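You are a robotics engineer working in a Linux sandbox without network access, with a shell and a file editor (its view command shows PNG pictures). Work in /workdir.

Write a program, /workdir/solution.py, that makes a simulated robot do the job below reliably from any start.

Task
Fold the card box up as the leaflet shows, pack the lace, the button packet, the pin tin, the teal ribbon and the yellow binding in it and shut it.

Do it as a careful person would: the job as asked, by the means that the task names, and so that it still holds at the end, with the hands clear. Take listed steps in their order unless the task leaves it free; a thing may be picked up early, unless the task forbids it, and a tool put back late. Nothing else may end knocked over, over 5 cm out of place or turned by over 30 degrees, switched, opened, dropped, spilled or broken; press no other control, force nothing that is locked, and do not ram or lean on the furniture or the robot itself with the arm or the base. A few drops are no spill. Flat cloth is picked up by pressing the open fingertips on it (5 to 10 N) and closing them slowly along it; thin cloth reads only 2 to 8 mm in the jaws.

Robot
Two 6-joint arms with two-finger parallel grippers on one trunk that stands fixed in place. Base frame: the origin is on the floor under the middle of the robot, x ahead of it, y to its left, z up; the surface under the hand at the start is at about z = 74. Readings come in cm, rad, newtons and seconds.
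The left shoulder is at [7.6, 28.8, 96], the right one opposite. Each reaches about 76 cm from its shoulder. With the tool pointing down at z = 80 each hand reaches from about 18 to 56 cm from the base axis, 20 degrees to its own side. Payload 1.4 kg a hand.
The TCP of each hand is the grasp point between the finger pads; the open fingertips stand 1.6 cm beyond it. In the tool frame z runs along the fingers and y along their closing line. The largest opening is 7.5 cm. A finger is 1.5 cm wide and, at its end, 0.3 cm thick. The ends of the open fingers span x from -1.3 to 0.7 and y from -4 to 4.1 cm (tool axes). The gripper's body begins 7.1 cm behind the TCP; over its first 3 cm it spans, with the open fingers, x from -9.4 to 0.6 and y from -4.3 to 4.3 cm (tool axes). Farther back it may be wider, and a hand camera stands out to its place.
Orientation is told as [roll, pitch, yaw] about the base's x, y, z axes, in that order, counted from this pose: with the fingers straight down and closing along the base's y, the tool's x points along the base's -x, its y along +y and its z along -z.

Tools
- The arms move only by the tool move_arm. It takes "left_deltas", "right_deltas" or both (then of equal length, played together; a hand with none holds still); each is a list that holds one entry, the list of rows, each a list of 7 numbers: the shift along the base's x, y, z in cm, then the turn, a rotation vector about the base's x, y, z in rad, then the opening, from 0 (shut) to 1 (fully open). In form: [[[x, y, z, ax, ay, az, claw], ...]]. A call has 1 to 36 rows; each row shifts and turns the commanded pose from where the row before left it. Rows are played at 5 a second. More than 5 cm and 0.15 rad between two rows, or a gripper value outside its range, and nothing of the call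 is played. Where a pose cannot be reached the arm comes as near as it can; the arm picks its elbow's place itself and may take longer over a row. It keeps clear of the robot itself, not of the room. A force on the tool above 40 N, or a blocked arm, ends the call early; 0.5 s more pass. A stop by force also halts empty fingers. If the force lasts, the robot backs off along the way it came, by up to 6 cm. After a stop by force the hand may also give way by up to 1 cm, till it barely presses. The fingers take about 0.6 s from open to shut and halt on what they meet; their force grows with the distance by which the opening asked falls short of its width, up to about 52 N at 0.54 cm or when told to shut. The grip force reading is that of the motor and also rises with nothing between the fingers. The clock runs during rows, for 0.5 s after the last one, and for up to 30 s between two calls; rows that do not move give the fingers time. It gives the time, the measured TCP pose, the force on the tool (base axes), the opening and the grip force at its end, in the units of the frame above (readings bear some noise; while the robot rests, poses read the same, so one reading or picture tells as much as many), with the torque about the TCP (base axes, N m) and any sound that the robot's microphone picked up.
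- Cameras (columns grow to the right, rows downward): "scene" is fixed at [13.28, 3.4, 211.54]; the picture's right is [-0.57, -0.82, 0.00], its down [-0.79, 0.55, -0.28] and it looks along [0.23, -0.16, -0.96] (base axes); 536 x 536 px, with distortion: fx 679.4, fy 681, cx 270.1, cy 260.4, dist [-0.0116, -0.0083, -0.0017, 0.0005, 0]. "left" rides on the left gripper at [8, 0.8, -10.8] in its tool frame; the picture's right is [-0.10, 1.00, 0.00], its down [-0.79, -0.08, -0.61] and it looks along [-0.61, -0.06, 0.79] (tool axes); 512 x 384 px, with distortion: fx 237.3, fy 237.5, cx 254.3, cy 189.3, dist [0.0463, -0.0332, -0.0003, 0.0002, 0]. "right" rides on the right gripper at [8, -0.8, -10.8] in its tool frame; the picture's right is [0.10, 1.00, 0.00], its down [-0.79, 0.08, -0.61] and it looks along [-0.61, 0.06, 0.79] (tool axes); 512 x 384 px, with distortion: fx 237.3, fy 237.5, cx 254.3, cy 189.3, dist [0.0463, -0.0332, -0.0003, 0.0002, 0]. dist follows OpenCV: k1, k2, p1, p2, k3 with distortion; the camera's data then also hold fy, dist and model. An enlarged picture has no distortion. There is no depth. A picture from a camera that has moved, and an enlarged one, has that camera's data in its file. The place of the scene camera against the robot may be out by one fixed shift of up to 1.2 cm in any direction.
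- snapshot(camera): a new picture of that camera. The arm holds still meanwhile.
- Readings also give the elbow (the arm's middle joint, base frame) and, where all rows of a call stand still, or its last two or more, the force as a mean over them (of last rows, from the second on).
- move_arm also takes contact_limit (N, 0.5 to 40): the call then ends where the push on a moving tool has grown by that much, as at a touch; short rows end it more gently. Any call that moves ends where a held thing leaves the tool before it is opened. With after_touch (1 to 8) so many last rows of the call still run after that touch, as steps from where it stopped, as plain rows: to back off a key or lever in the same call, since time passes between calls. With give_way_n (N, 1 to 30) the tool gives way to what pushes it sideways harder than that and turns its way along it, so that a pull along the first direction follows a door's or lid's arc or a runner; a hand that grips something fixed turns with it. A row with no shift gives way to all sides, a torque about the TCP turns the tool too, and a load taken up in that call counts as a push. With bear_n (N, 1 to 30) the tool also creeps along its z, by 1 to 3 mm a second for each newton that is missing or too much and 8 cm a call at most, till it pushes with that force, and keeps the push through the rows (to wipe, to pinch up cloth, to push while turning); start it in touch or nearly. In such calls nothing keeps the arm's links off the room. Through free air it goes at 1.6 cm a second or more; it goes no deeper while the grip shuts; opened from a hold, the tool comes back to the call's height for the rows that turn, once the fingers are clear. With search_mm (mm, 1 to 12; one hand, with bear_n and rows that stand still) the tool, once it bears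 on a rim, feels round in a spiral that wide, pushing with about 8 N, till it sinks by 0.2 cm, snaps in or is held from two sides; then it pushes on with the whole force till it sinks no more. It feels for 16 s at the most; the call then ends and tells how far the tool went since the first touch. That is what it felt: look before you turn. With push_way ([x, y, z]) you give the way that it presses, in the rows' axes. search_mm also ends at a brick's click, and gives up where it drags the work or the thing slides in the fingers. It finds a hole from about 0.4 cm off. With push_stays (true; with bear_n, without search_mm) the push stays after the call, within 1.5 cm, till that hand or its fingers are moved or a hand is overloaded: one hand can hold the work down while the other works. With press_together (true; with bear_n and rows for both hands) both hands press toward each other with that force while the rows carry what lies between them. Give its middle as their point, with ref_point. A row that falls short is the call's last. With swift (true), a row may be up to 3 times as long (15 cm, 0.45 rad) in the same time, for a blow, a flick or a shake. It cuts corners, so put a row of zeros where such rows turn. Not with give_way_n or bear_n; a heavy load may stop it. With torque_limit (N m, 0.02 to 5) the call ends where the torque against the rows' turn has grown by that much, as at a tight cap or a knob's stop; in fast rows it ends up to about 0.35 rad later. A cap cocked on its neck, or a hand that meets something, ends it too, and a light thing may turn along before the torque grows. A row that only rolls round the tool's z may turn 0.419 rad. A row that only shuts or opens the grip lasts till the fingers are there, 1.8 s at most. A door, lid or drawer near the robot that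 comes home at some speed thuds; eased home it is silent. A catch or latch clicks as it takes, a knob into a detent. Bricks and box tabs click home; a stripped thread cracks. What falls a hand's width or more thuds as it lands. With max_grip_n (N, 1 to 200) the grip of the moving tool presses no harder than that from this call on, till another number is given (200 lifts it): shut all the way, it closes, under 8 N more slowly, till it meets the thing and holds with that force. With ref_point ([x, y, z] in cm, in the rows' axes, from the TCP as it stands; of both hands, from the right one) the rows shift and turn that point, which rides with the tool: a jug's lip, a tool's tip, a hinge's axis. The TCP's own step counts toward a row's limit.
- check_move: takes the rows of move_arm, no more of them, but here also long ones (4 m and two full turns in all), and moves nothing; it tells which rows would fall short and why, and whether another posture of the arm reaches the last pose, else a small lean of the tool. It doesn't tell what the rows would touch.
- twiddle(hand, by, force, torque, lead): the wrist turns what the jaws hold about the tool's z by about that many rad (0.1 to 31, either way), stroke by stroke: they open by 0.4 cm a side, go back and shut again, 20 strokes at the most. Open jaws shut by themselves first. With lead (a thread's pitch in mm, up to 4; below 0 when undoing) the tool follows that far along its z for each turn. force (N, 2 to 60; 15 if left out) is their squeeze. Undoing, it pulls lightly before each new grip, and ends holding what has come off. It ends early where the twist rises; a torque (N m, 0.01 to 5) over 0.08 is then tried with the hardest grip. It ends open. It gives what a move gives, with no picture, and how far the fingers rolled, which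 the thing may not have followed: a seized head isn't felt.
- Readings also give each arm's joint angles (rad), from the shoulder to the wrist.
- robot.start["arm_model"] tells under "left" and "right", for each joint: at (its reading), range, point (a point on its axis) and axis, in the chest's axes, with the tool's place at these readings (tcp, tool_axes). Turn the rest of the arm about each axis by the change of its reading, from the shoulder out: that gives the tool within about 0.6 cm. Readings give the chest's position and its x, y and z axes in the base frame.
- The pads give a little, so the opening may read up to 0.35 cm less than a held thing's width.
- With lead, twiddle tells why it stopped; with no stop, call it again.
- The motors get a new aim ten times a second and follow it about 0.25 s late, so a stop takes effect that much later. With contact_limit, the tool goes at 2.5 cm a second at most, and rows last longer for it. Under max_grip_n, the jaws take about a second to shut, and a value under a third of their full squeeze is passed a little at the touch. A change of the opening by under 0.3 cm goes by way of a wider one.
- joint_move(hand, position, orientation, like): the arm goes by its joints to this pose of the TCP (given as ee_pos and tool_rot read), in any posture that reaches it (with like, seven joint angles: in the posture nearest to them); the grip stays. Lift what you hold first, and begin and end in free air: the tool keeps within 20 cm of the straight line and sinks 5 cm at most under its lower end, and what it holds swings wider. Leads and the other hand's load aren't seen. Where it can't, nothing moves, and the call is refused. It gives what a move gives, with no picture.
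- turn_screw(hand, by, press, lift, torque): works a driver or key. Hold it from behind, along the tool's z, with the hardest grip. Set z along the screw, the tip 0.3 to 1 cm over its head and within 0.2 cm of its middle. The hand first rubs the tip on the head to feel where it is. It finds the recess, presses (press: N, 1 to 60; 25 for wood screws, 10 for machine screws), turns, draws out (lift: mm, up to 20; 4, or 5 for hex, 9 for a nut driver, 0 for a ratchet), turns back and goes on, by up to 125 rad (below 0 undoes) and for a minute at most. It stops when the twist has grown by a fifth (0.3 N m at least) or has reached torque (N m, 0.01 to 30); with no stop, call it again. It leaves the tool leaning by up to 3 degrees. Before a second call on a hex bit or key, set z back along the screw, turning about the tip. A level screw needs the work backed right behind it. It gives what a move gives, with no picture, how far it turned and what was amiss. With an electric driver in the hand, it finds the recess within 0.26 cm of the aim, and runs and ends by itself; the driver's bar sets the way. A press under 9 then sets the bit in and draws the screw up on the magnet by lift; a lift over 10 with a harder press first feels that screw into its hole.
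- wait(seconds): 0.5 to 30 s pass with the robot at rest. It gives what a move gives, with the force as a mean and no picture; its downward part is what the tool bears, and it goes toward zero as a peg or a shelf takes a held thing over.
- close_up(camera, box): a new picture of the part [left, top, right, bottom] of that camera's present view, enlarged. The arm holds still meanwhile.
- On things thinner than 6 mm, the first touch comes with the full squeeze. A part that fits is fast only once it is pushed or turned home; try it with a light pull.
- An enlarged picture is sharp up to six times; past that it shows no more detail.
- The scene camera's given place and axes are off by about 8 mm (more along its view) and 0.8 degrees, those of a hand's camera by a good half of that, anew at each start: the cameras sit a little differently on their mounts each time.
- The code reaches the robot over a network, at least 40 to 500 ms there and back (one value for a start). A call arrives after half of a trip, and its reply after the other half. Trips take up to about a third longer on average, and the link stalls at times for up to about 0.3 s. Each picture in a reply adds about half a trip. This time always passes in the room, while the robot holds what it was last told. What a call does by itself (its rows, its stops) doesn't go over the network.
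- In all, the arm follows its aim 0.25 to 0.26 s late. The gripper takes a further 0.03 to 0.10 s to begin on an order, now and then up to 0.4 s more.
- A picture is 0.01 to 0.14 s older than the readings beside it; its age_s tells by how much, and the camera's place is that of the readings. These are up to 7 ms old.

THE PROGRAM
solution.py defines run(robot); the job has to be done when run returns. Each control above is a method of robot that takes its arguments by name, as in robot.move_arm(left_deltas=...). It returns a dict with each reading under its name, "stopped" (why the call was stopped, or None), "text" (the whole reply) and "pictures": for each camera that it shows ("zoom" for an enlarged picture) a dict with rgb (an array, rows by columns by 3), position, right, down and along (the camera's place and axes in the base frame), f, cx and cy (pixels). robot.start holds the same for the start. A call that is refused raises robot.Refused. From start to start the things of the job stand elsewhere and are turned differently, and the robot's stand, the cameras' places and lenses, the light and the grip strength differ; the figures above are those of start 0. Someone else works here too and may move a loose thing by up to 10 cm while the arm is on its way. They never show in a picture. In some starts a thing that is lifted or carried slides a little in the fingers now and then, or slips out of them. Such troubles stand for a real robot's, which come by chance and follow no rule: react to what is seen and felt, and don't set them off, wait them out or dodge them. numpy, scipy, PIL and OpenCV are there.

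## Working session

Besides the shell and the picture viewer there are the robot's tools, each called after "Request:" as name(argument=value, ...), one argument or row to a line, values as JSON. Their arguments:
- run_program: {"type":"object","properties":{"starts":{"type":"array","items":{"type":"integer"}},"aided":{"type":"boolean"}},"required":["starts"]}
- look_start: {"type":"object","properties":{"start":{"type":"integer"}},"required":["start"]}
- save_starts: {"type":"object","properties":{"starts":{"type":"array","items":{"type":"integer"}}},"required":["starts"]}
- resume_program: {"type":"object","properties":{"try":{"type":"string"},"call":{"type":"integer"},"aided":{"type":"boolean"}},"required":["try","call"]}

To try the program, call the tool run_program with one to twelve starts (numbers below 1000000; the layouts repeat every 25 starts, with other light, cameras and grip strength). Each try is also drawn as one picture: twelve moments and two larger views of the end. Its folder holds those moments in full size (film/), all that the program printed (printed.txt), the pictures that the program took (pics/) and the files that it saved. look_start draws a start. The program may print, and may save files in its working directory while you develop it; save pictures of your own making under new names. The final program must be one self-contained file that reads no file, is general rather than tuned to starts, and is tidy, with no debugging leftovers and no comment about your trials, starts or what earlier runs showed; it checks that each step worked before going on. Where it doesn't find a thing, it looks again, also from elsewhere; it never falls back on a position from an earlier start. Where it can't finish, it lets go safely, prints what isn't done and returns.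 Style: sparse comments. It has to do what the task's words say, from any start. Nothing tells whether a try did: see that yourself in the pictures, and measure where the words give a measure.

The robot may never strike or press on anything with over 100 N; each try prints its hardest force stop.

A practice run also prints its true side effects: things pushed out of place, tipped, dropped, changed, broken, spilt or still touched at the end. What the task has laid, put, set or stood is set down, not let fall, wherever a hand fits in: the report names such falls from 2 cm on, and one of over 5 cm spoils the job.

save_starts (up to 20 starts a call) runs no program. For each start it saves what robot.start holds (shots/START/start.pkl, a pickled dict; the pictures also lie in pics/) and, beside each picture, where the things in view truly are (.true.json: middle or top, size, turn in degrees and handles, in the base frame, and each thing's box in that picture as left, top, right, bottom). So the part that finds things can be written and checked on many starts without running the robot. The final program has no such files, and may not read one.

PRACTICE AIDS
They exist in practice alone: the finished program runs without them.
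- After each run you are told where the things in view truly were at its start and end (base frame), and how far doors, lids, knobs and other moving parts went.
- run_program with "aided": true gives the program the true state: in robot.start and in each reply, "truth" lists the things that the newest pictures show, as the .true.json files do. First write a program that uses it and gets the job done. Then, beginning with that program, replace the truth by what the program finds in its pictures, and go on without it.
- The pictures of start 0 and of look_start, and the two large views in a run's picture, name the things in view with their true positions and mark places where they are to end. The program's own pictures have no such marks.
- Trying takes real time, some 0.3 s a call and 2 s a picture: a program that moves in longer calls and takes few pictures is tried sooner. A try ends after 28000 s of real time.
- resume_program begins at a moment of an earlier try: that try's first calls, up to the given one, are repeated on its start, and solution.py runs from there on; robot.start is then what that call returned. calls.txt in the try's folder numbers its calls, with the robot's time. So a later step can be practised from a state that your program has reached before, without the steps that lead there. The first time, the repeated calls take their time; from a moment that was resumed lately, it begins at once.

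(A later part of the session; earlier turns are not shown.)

```bash
cd /workdir; cat src/d_fold.py
```

```text
SIDES = ('near wall', 'far wall')
HOLD_FORCE = 24.0
LIFT_GAP, LIFT_ROLL = 3.5, -12.0


class Crease:
    """A crease that lies on the table, seen along it: x runs inward from it, z up. The edge to be lifted lies
    `reach` outside it, or, where that is negative, on the other side."""

    def __init__(self, box, name, along, camera, lean, reach, lead=15):
        point, out, _ = box.crease(name)
        self.out, self.reach = out * np.sign(reach), abs(reach)
        self.axis = np.cross(self.out, Z)
        self.point, self.camera, self.lean, self.lead = point + along * self.axis, camera, lean, lead

    def at(self, x, z):
        return self.point - x * self.out + z * Z

    def axes(self, roll):
        """Fingers closing across the crease; a positive roll lifts the outer one."""
        side = bearing(self.camera * self.axis) - self.camera * np.clip(self.lean / 2, -6, 6)
        return turn(self.axis, roll) @ attitude(side, side, self.lean)

    def tip(self, outer, w):
        R = self.axes(0)
        return lowest(R, outer * np.sign(R[:, 1] @ self.out) * w / 2)

    def pose(self, outer, x, z, roll, w):
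        return Pose.placing(self.tip(outer, w), self.at(x, z), self.axes(roll), w)

    def force(self, a, push, moment):
        """A push along the panel at the angle a, and what it takes to give this moment."""
        return (moment / self.reach * (Z * cos(a) - self.out * sin(a))) - push * (self.out * cos(a) + Z * sin(a))

    def on_edge(self, a, push=0.0, moment=0.0, under=0.0):
        """The outer pad pressed on the edge of the panel at the angle a: pose, fingertip and force."""
        pose = self.pose(1, -self.reach * cos(a), self.reach * sin(a) - 0.15 - under, LIFT_ROLL + 0.7 * max(0, a - 8), OPEN)
        return pose, self.tip(1, OPEN), self.force(a, push, moment)

    def arc(self, a, under=0.0):
        """The outer finger behind the panel at the angle a."""
        r = self.reach - np.interp(a, [25, 45, 75, 110, 140], [0, 0.4, 1.3, 1.4, 0.9])
        r -= max(0, self.reach - 5) * np.interp(a, [0, 60], [0, 0.22])
        x, z = -r * cos(a) - 0.15 * sin(a), max(-0.15 - under, r * sin(a) - np.interp(a, [25, 45, 75], [0.7 + under, 0.7, 0]))
        drop = np.interp(a, [22, 45, 62, 90], [0, 0.7, 0.6, 0]) * (self.reach < 5)
        w = np.interp(a, [20, 60], [OPEN, LIFT_GAP])
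        moment = np.interp(a, [0, 12, 30, 60, 135], [0, 19, 18, 19, 22]) * self.reach / (self.reach - 0.5)
        push = np.interp(a, [25, 35, 45, 60, 80], [38, 32, 24, 13, 0] if self.reach < 5 else [38, 27, 16, 0, 0]) / self.reach
        return (self.pose(1, x + 0.25 * drop, z - drop, np.interp(a, [50, 110, 140, 170], [-self.lead, 0, 0, -10]), w), self.tip(1, w),
                self.force(a, push, moment))

    def pressed(self, a, force):
        pose, tip, _ = self.arc(a)
        return pose, tip, force * (Z * cos(a + 10) - self.out * sin(a + 10))


class Hands:
    """Ways of holding and moving the box, as it was last seen."""

    def __init__(self, place):
        self.place, self.rig, self.box = place, place.rig, place.box

    def pins(self, spots, force=HOLD_FORCE, worth=lambda spot: 0, states=()):
        """Ways for an arm to pin the card down with its shut fingers, clear of the box in these states too: merit and step."""
        def ways(arm):
            for spot in [p for p in spots if p[0] > self.place.edge + 2]:
                home = bearing(arm.foot - spot)
                for camera, (toward, lean) in itertools.product((-70, -35, 0, 35, 70), [(0, 0), *itertools.product((-90, -45, 0, 45), (14, 28))]):
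                    R = attitude(home + arm.sign * camera, home - arm.sign * toward, lean)
                    step = Pose.placing(lowest(R), spot, R), lowest(R), -force * Z
                    if arm.ease(step) > 1 and (room := min(box.clearance(hand_points(step[0])) for box in (self.box, *states))) > 1.3:
                        centres, radii = (a[12:] for a in arm.bulk(step[0]))
                        room = min(room, *(box.clearance(centres, radii=radii) for box in (self.box, *states[-1:])))
                        if room > 0.3:
                            yield worth(spot) + min(room, 3) - lean / 15 - abs(camera) / 100, step
        return ways

    def grips(self, wall, places):
        """Ways for an arm to take a standing wall between its fingers: merit and step."""
        def ways(arm):
            for v, camera, lean in itertools.product(places, (-1, 1), (-24, -12, 0, 12, 24)):
                c = Crease(self.box, wall, 0, camera, lean, 4.8)
                c.point = c.point + self.box.R @ (0, v, 0)
                pose = c.pose(0, 0, 2.4, 0, max(3.5, 1.4 + 9.6 * cos(self.box.angle[wall])))
                if arm.slack(pose) > 1 and self.box.clearance(hand_points(pose), [wall]) > 0.7:
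                    yield -abs(lean) / 25, (pose, 0 * Z, 0 * Z)
        return ways

    def pair(self, works, helps, line=None):
        """The best of the works (merit, arm, key steps, plan), with one of the ways for the other hand to help."""
        best, holds, rated, retries = None, {}, [], self.place.retries
        random = np.random.default_rng(retries)
        for merit, arm, steps, plan in works:
            slack = min(map(arm.ease, steps))
            if slack > 0.2:
                rated.append((merit + min(4, slack) / 2 - 4 * max(0, 1 - slack) + 0.4 * retries * random.normal(), arm, steps, plan))
        for merit, arm, steps, plan in sorted(rated, key=lambda w: -w[0])[:30]:
            holder = self.rig.other(arm)
            if holder not in holds:
                holds[holder] = [(m + min(holder.slack(step[0]), 4) / 2 + 0.2 * retries * random.normal(), step[0], holder.sweep([step])) for m, step in helps(holder)]
            swept = arm.sweep(steps)
            for m, pose, bulk in holds[holder]:
                total = merit + m - (0 if line is None else ((pose.p - steps[0][0].p) @ line) ** 2 / 6)
                if (best is None or total > best[0]) and (room := gap(swept, bulk)) > 0.5:
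                    total -= max(0, 4 + retries - room) + 2 * max(0, 3 + retries / 2 - room)
                    if best is None or total > best[0]:
                        best = total, arm, plan, pose, room
        if best is None:
            raise Trouble('the hands cannot both reach the box')
        log('pair', best[1].name, [x for x in best[2] if not isinstance(x, Arm)] if isinstance(best[2], tuple) and len(best[2]) > 2 else '', 'hold', self.box.local(best[3].p), best[3].R[:, 2], 'room %.1f merit %.1f' % (best[4], best[0]))
        return best[1:4]

    def take(self, arm, grip):
        self.rig.travel(arm, grip.shifted(4 * Z), TABLE + 7)
        trace(arm, 1.6 * Z, 'over')
        self.rig.go(arm, grip, step=2)
        trace(arm, 1.6 * Z, 'down')
        self.rig.settle(arm, grip, 1)
        self.rig.squeeze(arm, 15)
        trace(arm, 0 * Z, 'took')
        arm.holding = True

    def release(self, arm):
        self.rig.send(arm, [arm.order(arm.pose.opened(4))], snap=True, hold=1)
        self.rig.let_up(arm, 5)

    def pin(self, arm, pose, force=HOLD_FORCE, brace=0.0):
        point = lowest(pose.R)
        self.rig.travel(arm, pose.shifted(2 * Z), max(TABLE + 8, self.rig.safe * (arm is self.rig.left)), 0)
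        pose = self.rig.touch(arm, pose, point)
        self.rig.send(arm, [arm.pushing(pose, point, -force * Z + k * brace) for k in (0, 1)], step=0.8, swing=0.05)
        trace(arm, point, 'pin')
        arm.holding = True

    def plan_fold(self, name, reach, lead, places, pins, keys):
        works = []
        for arm, along, camera, lean in itertools.product(self.rig.arms, places, (-1, 1), (-20, -10, 10, 20, 30)):
            c = Crease(self.box, name, along, camera, lean, reach, lead)
            works.append((-abs(lean - 8) / 12, arm, keys(c), (along, camera, lean, reach, lead)))
        return self.pair(works, pins, c.axis)

    def slide(self, goal):
        """Presses a fingertip of each hand on the flat blank and slides it to where the goal lies."""
        rig, box = self.rig, self.box
        shift, swing = goal.origin - box.origin, goal.yaw - box.yaw
        shift, swing = shift * min(1.3, 1 + 2.5 / norm(shift)), swing + np.clip(0.6 * swing, -7, 7)  # the fingers slip a little
        way = [Box(box.origin + t * shift, box.yaw + t * swing) for t in np.linspace(0, 1, int(max(norm(shift) / 2, abs(swing) / 5)) + 2)]
        paths = {}
        for arm, v in ((rig.left, 21), (rig.right, -6)):
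            ways = []
            for u, lean in itertools.product((-6, -3, 0, 3, 6), (0, 12, 24)):
                home = bearing(arm.foot - box.at(u, v))
                R = attitude(home, home, lean)
                poses = [Pose.placing(lowest(R), b.at(u, v, THICK), turn(Z, b.yaw - box.yaw) @ R) for b in way]
                inside = min(poses[0].p[0], poses[-1].p[0]) - self.place.edge
                ease = min(arm.ease((pose, lowest(R), 4 * unit(shift) - 6 * Z)) for pose in (poses[0], poses[-1]))
                ways.append((min(4, inside - 2, ease, 4 * box.clearance(hand_points(poses[0])) - 2) - lean / 20 - abs(u) / 10, poses))
            paths[arm] = max(ways, key=lambda w: w[0])[1]
        for arm, poses in paths.items():
            rig.travel(arm, poses[0].shifted(2 * Z), rig.safe)
            arm.holding = True
            level = rig.touch(arm, poses[0], lowest(poses[0].R)).p - poses[0].p
            paths[arm] = [pose.shifted(level) for pose in poses]
        pull = {arm: 3.5 * (poses[-1].p - poses[0].p) / max(2, norm(poses[-1].p - poses[0].p)) for arm, poses in paths.items()}
        rig.play({arm: [arm.pushing(poses[0], lowest(poses[0].R), -6 * Z)] +
                  [arm.pushing(pose, lowest(pose.R), pull[arm] - 6 * Z) for pose in poses] for arm, poses in paths.items()}, step=1.0, swing=0.06)
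        for arm, poses in paths.items():
            log('slid', arm.pose.p - poses[-1].p)
        rig.play({arm: [arm.pushing(arm.pose, lowest(arm.pose.R), -4 * Z), arm.order(arm.pose.shifted(0.5 * Z)), arm.order(arm.pose.shifted(4 * Z))]
                  for arm in paths}, step=1.0, swing=0.06)
        rig.left.holding = rig.right.holding = False

    def drag(self, goal):
        """Takes the box by a side wall and draws it to where the goal lies; False if no wall can be taken."""
        box, options = self.box, []
        way = [Box(box.origin + t * (goal.origin - box.origin), box.yaw + t * (goal.yaw - box.yaw)) for t in np.linspace(0, 1, 6)]
        for arm, wall in itertools.product(self.rig.arms, [wall for wall in SIDES if box.angle[wall] > 55]):
            for merit, (grip, _, _) in self.grips(wall, (-2, 0, 2))(arm):
                poses = [Pose(b.at(*box.local(grip.p)), b.R @ box.R.T @ grip.R) for b in way]
                room = min([1.0] + [item.distance(hand_points(grip)) for item in self.place.items.values()])
                options.append((merit + min(3, *map(arm.slack, poses)) + 3 * room + arm.sign, arm, grip, poses))
        if options:
            _, arm, grip, poses = max(options, key=lambda o: o[0])
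            self.take(arm, grip)
            self.rig.go(arm, *poses, step=1.5, swing=0.08)
            self.rig.settle(arm, poses[-1], 1)
            self.release(arm)
        return bool(options)

    def set_up(self, arm, pose, hold, force=HOLD_FORCE, brace=0.0):
        """Brings the working hand over its place and pins the card with the other."""
        self.rig.travel(arm, pose.shifted(6 * Z), self.rig.safe)
        self.pin(self.rig.other(arm), hold, force, brace)

    def loosen(self, name, spots, walls, to=32, places=(-5, 0, 5)):
        """Pins a flat panel and tips the rest up by a standing wall, so that the panel's edge stays off the table."""
        rig, box = self.rig, self.box
        hinge, out, _ = box.crease(name)
        hinge, out = vec(*hinge[:2], TABLE), heading(bearing(out))

        def tipped(pose, a):
            S = turn(np.cross(Z, out), a)
            return Pose.placing(Z, hinge + S @ (pose.at(Z) - hinge), pose.R), Z, S @ Z * 2.5 * (a > 0)
        works = [(merit, arm, [tipped(grip, a) for a in (0, to / 2, to)], grip) for arm, wall in itertools.product(rig.arms, walls)
                 for merit, (grip, _, _) in self.grips(wall, places)(arm) if (hinge - grip.p) @ out > 11]
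        arm, grip, hold = self.pair(works, self.pins([box.at(u, v, THICK) for u, v in spots], 20))
        self.set_up(arm, grip, hold, 20)
        self.take(arm, grip)
        grip = arm.pose
        rig.send(arm, [arm.pushing(*tipped(grip, a)) for a in np.linspace(0, to, 6)], step=2, swing=0.08)
        trace(arm, 0 * Z, 'tipped')
        rig.go(arm, *[tipped(grip, a)[0] for a in np.linspace(to, 1, 5)], step=2, swing=0.08)
        self.release(arm)
        rig.let_up(rig.other(arm), 7)


class Tray(Hands):
    """Folds up the side walls, their ears and the double front wall."""

    def find_level(self, arm, c, pose, tip, height):
        """Brings the finger down on the table beside the panel, and sets the crease's height by it."""
        start = pose.shifted(1.3 * c.out)
        self.rig.travel(arm, start.shifted(2 * Z), TABLE + height)
        c.point = c.point + Z * (self.rig.touch(arm, start, tip).at(tip)[2] - start.at(tip)[2] + 0.08)
        trace(arm, tip, 'touch')

    def lever(self, arm, c, moment, to, under=0.0, push=8.0):
        """Presses the outer pad on the edge and takes it up till the crease gives; False if the edge slips off."""
        rig, (edge, tip, _) = self.rig, c.on_edge(0, under=under)
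        if under:
            rig.travel(arm, edge.shifted(1.3 * c.out + 3 * Z), TABLE + 3)
            rig.go(arm, edge.shifted(1.3 * c.out), step=1.0)
        else:
            self.find_level(arm, c, edge, tip, 3)
            edge = c.on_edge(0)[0]
        forces = ((0, 0), (push, 0)) if under else ((0, 4), (push, 4), (push + 1, 3), (push + 1, 2), (push, 1.2))
        rig.send(arm, [arm.pushing(edge, tip, -f * c.out - down * Z) for f, down in forces], step=0.8, swing=0.05, hold=1)
        trace(arm, tip, 'slide')
        found = (arm.pose.at(tip) - edge.at(tip)) @ c.out
        held = abs(found) < 2.2
        if held:
            c.point = c.point + found * c.out
        for angles in np.linspace(0, to, 12).reshape(4, 3):
            if held:
                rig.send(arm, [arm.pushing(*c.on_edge(a, push, moment * min(1, a / 15), under)) for a in angles], step=1.0, swing=0.06)
                trace(arm, tip, 'up')
                held = norm(arm.pose.at(tip) - c.on_edge(angles[-1], under=under)[0].at(tip)) < 2.5
        return held

    def bend(self, arm, c, start, to, under=0.0, press=0.0):
        """Gets the outer pad under the panel's edge, pushes it over to the angle, and lets it back gently."""
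        rig, (first, tip, _) = self.rig, c.arc(0, under)
        if under:
            rig.travel(arm, first.shifted(1.3 * c.out + 3 * Z), TABLE + 3)
            rig.go(arm, first.shifted(1.3 * c.out), step=1.0)
        else:
            self.find_level(arm, c, first, tip, 3)
        first = c.arc(0, under)[0]
        if start < 18:
            rig.send(arm, [arm.pushing(first, tip, -f * c.out - (0 if under else 2) * Z) for f in (1, 34 / c.reach)], step=0.8, swing=0.05, hold=1)
            trace(arm, tip, 'slide')
            found = (arm.pose.at(tip) - first.at(tip)) @ c.out + 0.25
            if c.reach < 5 and abs(found) < 1.5:
                c.point = c.point + (max(found, -0.3) if start > 11 else found) * c.out
            rig.send(arm, [arm.pushing(*c.arc(a, under)) for a in (10, 14, 18, 22, 26, 30, 35)], step=1.0, swing=0.06)
        else:
            rig.send(arm, [arm.order(first), arm.order(c.arc(25, under)[0]), arm.pushing(*c.arc(42, under))], step=1.0, swing=0.06)
        trace(arm, tip, 'lifted')
        if not rig.follow(arm, [c.arc(a, under) for a in (42, 50, 60, 72, 87, 103, 120) if a < to - 3] + [c.arc(to)] * 2):
            return rig.let_up(arm, 2)
        if press:
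            off = arm.pose.p - c.arc(to)[0].p
            for f in np.linspace(8, press, 4):
                pose, tip, force = c.pressed(135 + 1.3 * (f - 6), f)
                rig.bear(arm, pose.shifted(off), tip, force)
                trace(arm, tip, 'press')
        rig.go(arm, *[c.arc(a)[0] for a in np.linspace(to - 5, 0.7 * to - 30, 5)], step=1.2)
        rig.let_up(arm, 4)

    def loosen_far_wall(self, under):
        box = self.box
        arm, plan, hold = self.plan_fold('far wall', -23.1, 0, (-4, 0, 4), self.pins([box.at(10.8, v, THICK) for v in (-4, 0, 4)]),
                                         lambda c: [c.on_edge(0, -2), c.on_edge(0, 8), c.on_edge(16, 8, 40), c.on_edge(32, 8, 40)])
        c = Crease(box, 'far wall', *plan)
        self.set_up(arm, c.on_edge(0)[0], hold, brace=4 * c.out)
        held = self.lever(arm, c, 40, 32, under)
        if held:
            self.rig.send(arm, [arm.pushing(*c.on_edge(*step, under)) for step in ((19, 8, 20), (5, 5, 0), (4, -2, 0))], step=1.5, swing=0.08)
        self.rig.let_up(arm, 2)
        self.rig.let_up(self.rig.other(arm), 7)
        return held

    def fold_side(self, name, under=0.0, to=135, press=20):
        box, s = self.box, -1 if name.startswith('near') else 1
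        pivot = max(self.place.edge, box.at(-12, 0)[0]) if s > 0 else box.at(9.15, 0)[0]
        pins = self.pins([box.at(s * u, v, THICK) for u in (-6, -4, -2, 0) for v in (-5, 0, 5)], HOLD_FORCE,
                         lambda spot: min(4.5, abs(spot[0] - pivot)), [box.changed({name: a - box.angle[name]}) for a in (60, 90, 120, 155)])
        arm, plan, hold = self.plan_fold(name, 4.8, 14, (-5, 0, 5), pins, lambda c: [
            (c.arc(0)[0].shifted(1.3 * c.out), Z, 0 * Z), *(c.arc(a) for a in (10, 50, 90, to)), c.pressed(155, press)])
        c = Crease(box, name, *plan)
        self.set_up(arm, c.arc(0)[0], hold, brace=3 * c.out)
        self.bend(arm, c, box.angle[name], to, under, press)

    def ear_pose(self, name, a, arm, skew, lean, stretch, turning):
        """A finger's straight edge, low behind the ear at the angle a, and how far its upper part stands before its end.
        Pushed high up, the ear would lean the wall in and dig into the card below."""
        hinge, out, normal = self.box.crease(name)
        leaning, normal = max(0, normal[2]) * max(0, 13 - a) / 13, heading(bearing(normal))
        if a < 13 and not turning:
            pose, overhang = self.ear_pose(name, 13, arm, skew, lean, stretch, turning)
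            wider = np.interp(a, [-10, 13], [OPEN - pose.w, 0]) * (skew != 0)
            shift = np.sign(skew) * wider / 2 * pose.R[:, 1] - normal * (leaning + 5 * (sin(13) - sin(a)))
            return pose.shifted(shift).opened(pose.w + wider), overhang
        n, home, w = normal * cos(a) - out * sin(a), bearing(arm.foot - hinge), 5.0 * (skew != 0)
        middle = wrap(bearing(normal - out) + skew - home)
        R = attitude(home + np.clip(middle + wrap(bearing(n) - bearing(normal - out)), -108, 108), bearing(-n), lean)
        R = turn(np.cross(Z, heading(home)), stretch * np.interp(abs(a - 25), [12, 45], [0, 1])) @ R
        side = -np.sign(skew)
        pusher = finger_points(1, [0])[:, 1] * side >= 0
        end, rise = R @ (0, side * w / 2, 1.6), np.interp(a, [45, 80], [0, 1.4])
        low, high = (finger_points(w, [0]) @ R.T)[pusher] - end, finger_section(R, 3.4 - rise, w)[pusher] - end
        touching = np.vstack([low, high])
        weights = np.exp(touching @ n / 0.15)
        at = hinge - normal * (leaning + np.interp(a, [60, 135], [0, 1.2])) + 3.8 * (out * cos(a) + normal * sin(a)) - n * THICK / 2
        at -= weights @ touching / weights.sum()
        rise = max(rise, -0.3 - (finger_points(w, [0]) @ R.T - end)[:, 2].min())
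        return Pose(vec(*at[:2], TABLE + 1.2 + rise) - end, R, w), (high @ n).max() - (low @ n).max()

    def ear_works(self, name, arms, angles):
        works, starting = [], angles[0] < 20
        for plan in itertools.product(arms, (0, -75, 75) if starting else (0,), (0, 5, 12), (0, 15), (False, True)[:1 + starting]):
            poses, overhangs = zip(*[self.ear_pose(name, a, *plan) for a in angles])
            merit = -plan[2] / 20 - max(overhangs[1:])
            if starting:
                if max(overhangs[:3]) > 0.1 or min(self.box.clearance(hand_points(pose), [name]) for pose in poses) < 0.35:
                    continue
                merit += 2 * min(1.5, self.box.clearance(hand_points(poses[0]))) - 5 * max(-0.2, *overhangs[1:3])
            works.append((merit, plan[0], [(pose, Z, 0 * Z) for pose in poses], plan))
        return works

    def push_ear(self, name, arm, plan, start, to):
        poses = [self.ear_pose(name, a, *plan)[0] for a in np.linspace(start, to, 10)]
        self.rig.travel(arm, poses[0].shifted(4.5 * Z), TABLE + 6.5)
        if not self.rig.go(arm, *poses, step=1.8):
            return self.rig.let_up(arm, 5)
        self.rig.settle(arm, poses[-1], 1)
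        trace(arm, vec(0, 0, 1.6), 'ear')
        back = [self.ear_pose(name, a, *plan)[0] for a in np.linspace(to, 0.5 * to, 4)]
        self.rig.go(arm, *back, back[-1].shifted(4 * Z), step=2.0)

    def fold_ear(self, name):
        """A back ear is folded further, since the back wall would jam under one that points outward."""
        rig, box = self.rig, self.box
        behind, to = (1, 158) if 'front' in name else (-1, 170)
        start = box.angle[name] - np.interp(box.angle[name], [-20, 0, 20], [17, 24, 20])
        pins = self.pins([box.at(u, behind * v, THICK) for u in (-4, 0, 4) for v in (4, 6)], 15)
        if start < 20:
            arm, plan, hold = self.pair(self.ear_works(name, rig.arms, (start, 13, 35, 70, 100)), pins)
            self.set_up(arm, self.ear_pose(name, start, *plan)[0], hold, 15)
            self.push_ear(name, arm, plan, start, 100)
            rig.let_up(rig.other(arm), 7)
            start = 25
        arm, plan, hold = self.pair(self.ear_works(name, rig.arms, (start, 70, 110, to)), pins)
        self.set_up(arm, self.ear_pose(name, start, *plan)[0], hold, 15)
        self.push_ear(name, arm, plan, start, to)
        rig.let_up(rig.other(arm), 7)

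    def back_pins(self, force=HOLD_FORCE):
        return self.pins([self.box.at(u, v, THICK) for u in (-4, -2, 0, 2, 4) for v in (3, 5, 7)], force)

    def stand_wall(self, name):
        """Pushes a side wall upright from outside; the friction in its crease keeps it there."""
        works = []
        for arm, v, camera, lean in itertools.product(self.rig.arms, (-4.5, -2), (-1, 1), (-24, -12, 0, 12, 24)):
            c = Crease(self.box, name, 0, camera, lean, 4.8)
            c.point = c.point + self.box.R @ (0, v, 0)
            poses = [c.pose(1, x, z, -5, 3.5) for x, z in ((-1.6 - 4.8 * max(0.25, cos(self.box.angle[name])), 3.4), (0.1, 3.4), (-0.9, 3.4), (-1.3, 7))]
            if self.box.clearance(hand_points(poses[0]), [name]) > 0.5:
                works.append((-abs(lean) / 30 - v / 5, arm, [(pose, Z, 0 * Z) for pose in poses], (c, poses)))
        arm, (c, poses), hold = self.pair(works, self.back_pins(15))
        self.set_up(arm, poses[0], hold, 15)
        self.rig.travel(arm, poses[0], TABLE + 6.5)
        self.rig.send(arm, [arm.pushing(poses[1], c.tip(1, 3.5), -3 * c.out)], step=1.0)
        trace(arm, c.tip(1, 3.5), 'stand')
        self.rig.go(arm, *poses[2:], step=2.0)

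    def wall(self, name):
        box = self.box
        under = 1.0 * (min(box.at(-13.95, v)[0] for v in (-5, 5)) < self.place.edge - 0.5)
        s, opposite = (-1, 'far wall') if name == 'near wall' else (1, 'near wall')
        if box.angle[name] < 15 and not (under and s < 0):
            if box.angle[opposite] > 55:
                self.loosen(name, [(10.7 * s, v) for v in (-4, 0, 4)], [opposite])
            elif not self.loosen_far_wall(under):
                return
        self.fold_side(name, under * (s < 0))

    def raise_front(self, name):
        box = self.box
        if box.angle[name] < 15:
            self.loosen(name, [(u, -10) for u in (-2, 0, 2)], SIDES, 36)
        arm, plan, hold = self.plan_fold(name, 10, 38, (-1.5, 1.5), self.back_pins(), lambda c: [c.arc(a) for a in (0, 30, 60, 95)])
        c = Crease(box, name, *plan)
        self.set_up(arm, c.arc(0)[0], hold, brace=2 * c.out)
        self.bend(arm, c, box.angle[name], 95)

    def roll_front(self, name):
        """Rolls the inner wall over the ears, squeezes both walls together, and presses them home."""
        rig, box, arm = self.rig, self.box, self.rig.right
        c, front = Crease(box, name, 5.0, 1, 0, 10), box.angle[name]

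        def inner(x, z, w, roll, inward=0, down=0):
            return c.pose(-1, x, z, roll, w), c.tip(-1, w), -inward * c.out - down * Z

        def outer(a, w, roll, r=3.9, off=0.15, push=5):
            return c.pose(1, -r * cos(a) - off * sin(a), r * sin(a) - off * cos(a), roll, w), c.tip(1, w), push * (Z * cos(a) - c.out * sin(a))
        if box.angle['inner'] < 60:
            top = 4.8 + 4.3 * cos(max(0, box.angle['inner'] - 5))
            way = [inner(x, min(z, top), w, a)[0] for x, z, w, a in ((-8.6, 5.2, 4, -25), (-5.5, 6.6, 4, -25), (-2.5, 8.4, 4, -18), (-0.4, 9.1, 5, -10))]
            roll = [inner(x, min(z, top), *rest) for x, z, *rest in (
                (1.3, 9.0, 6, -8, 3.8, 2.2), (2.7, 8.0, 6, -8, 2.6, 3.6), (3.3, 7.3, 6, -8, 1.8, 4), (3.5, 6.2, 6, -8, 0.3, 5),
                (3.5, 4.8, 6, -8, -0.5, 6), (3.4, 3.3, 6, -4, -1, 7), (3.2, 2.4, 4.8, -2, -1, 5))]
        else:
            way = [outer(front, OPEN, -35, r, 1.1)[0] for r in (7.5, 3.9)]
            roll = [outer(*step) for step in ((front + 8, OPEN, -35), (front / 2 + 48, 6, -38), (90, 4.8, -40), (92, 4.2, -40), (92, 3.8, -22), (92, 3.5, 0))]
            roll += [inner(3.2, 3.0, 3.5, 10, 3, 3), inner(2.9, 2.3, 3.2, 8, 1, 3)]
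        roll += [inner(2.6, 1.9, 3.2, 0, -1, 3), inner(1.8, 1.5, 2.2, 0, 0, 1)]
        _, _, hold = self.pair([(0, arm, [(way[0], Z, 0 * Z), *roll[::2]], None)], self.back_pins())
        self.set_up(arm, way[0].shifted(3 * Z), hold)
        rig.travel(arm, way[0], TABLE + 9)
        rig.go(arm, *way)
        if rig.follow(arm, roll, limit=18) and arm.width < 3.8:
            rig.go(arm, c.pose(0, 0.35, 1.6, 0, 0), hold=4, max_grip_n=200)
            trace(arm, 1.6 * Z, 'squeeze')
            if 0.66 < arm.width < 2.2:
                self.press_tabs(arm)
        rig.send(arm, [arm.sent.opened(min(OPEN, arm.width + 1.7))], hold=2, snap=True)
        rig.let_up(arm, 7)

    def free_tabs(self, arm, width):
        """Lifts a little in a hard grip, where the double wall's width shows that the tabs have caught on the floor."""
        for force in (3, 7):
            if arm.width > width:
                self.rig.bear(arm, arm.pose.opened(0), 1.6 * Z, force * Z, hold=2)
                trace(arm, 1.6 * Z, 'eased')
        self.rig.send(arm, [arm.sent], hold=3, max_grip_n=9)

    def press_tabs(self, arm):
        """With the double wall in its fingers, the hand leans its body on the wall's top till the tabs click."""
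        rig, tip, body = self.rig, 1.6 * Z, vec(-9.4, 0, -6.9)
        wanted = rig.clicks + 2 - self.place.tabs
        self.free_tabs(arm, 1.0)
        held = arm.pose
        leaned = [Pose.placing(tip, vec(*held.at(tip)[:2], TABLE + z), turn(self.box.R @ Y, lean) @ held.R) for z, lean in ((0.7, 0), (1.2, 12), (1.2, 20), (1.2, 24))]
        for _ in range(3):
            if rig.clicks < wanted:
                rig.bear(arm, leaned[0], tip, -8 * Z, hold=1)
                trace(arm, tip, 'low')
                rig.go(arm, arm.pose.opened(0), hold=4, max_grip_n=200)
                trace(arm, tip, 'again')
                self.free_tabs(arm, 0.9)
                rig.go(arm, *leaned[1:], step=1, swing=0.06)
                for force in (6, 12, 18, 24, 30, 34):
                    if rig.clicks >= wanted or not rig.bear(arm, leaned[-1], body, -force * Z):
                        break
                    trace(arm, body, 'push %d' % force)
                rig.go(arm, leaned[-1], step=1.5)
        self.place.tabs = 2 + rig.clicks - wanted
```

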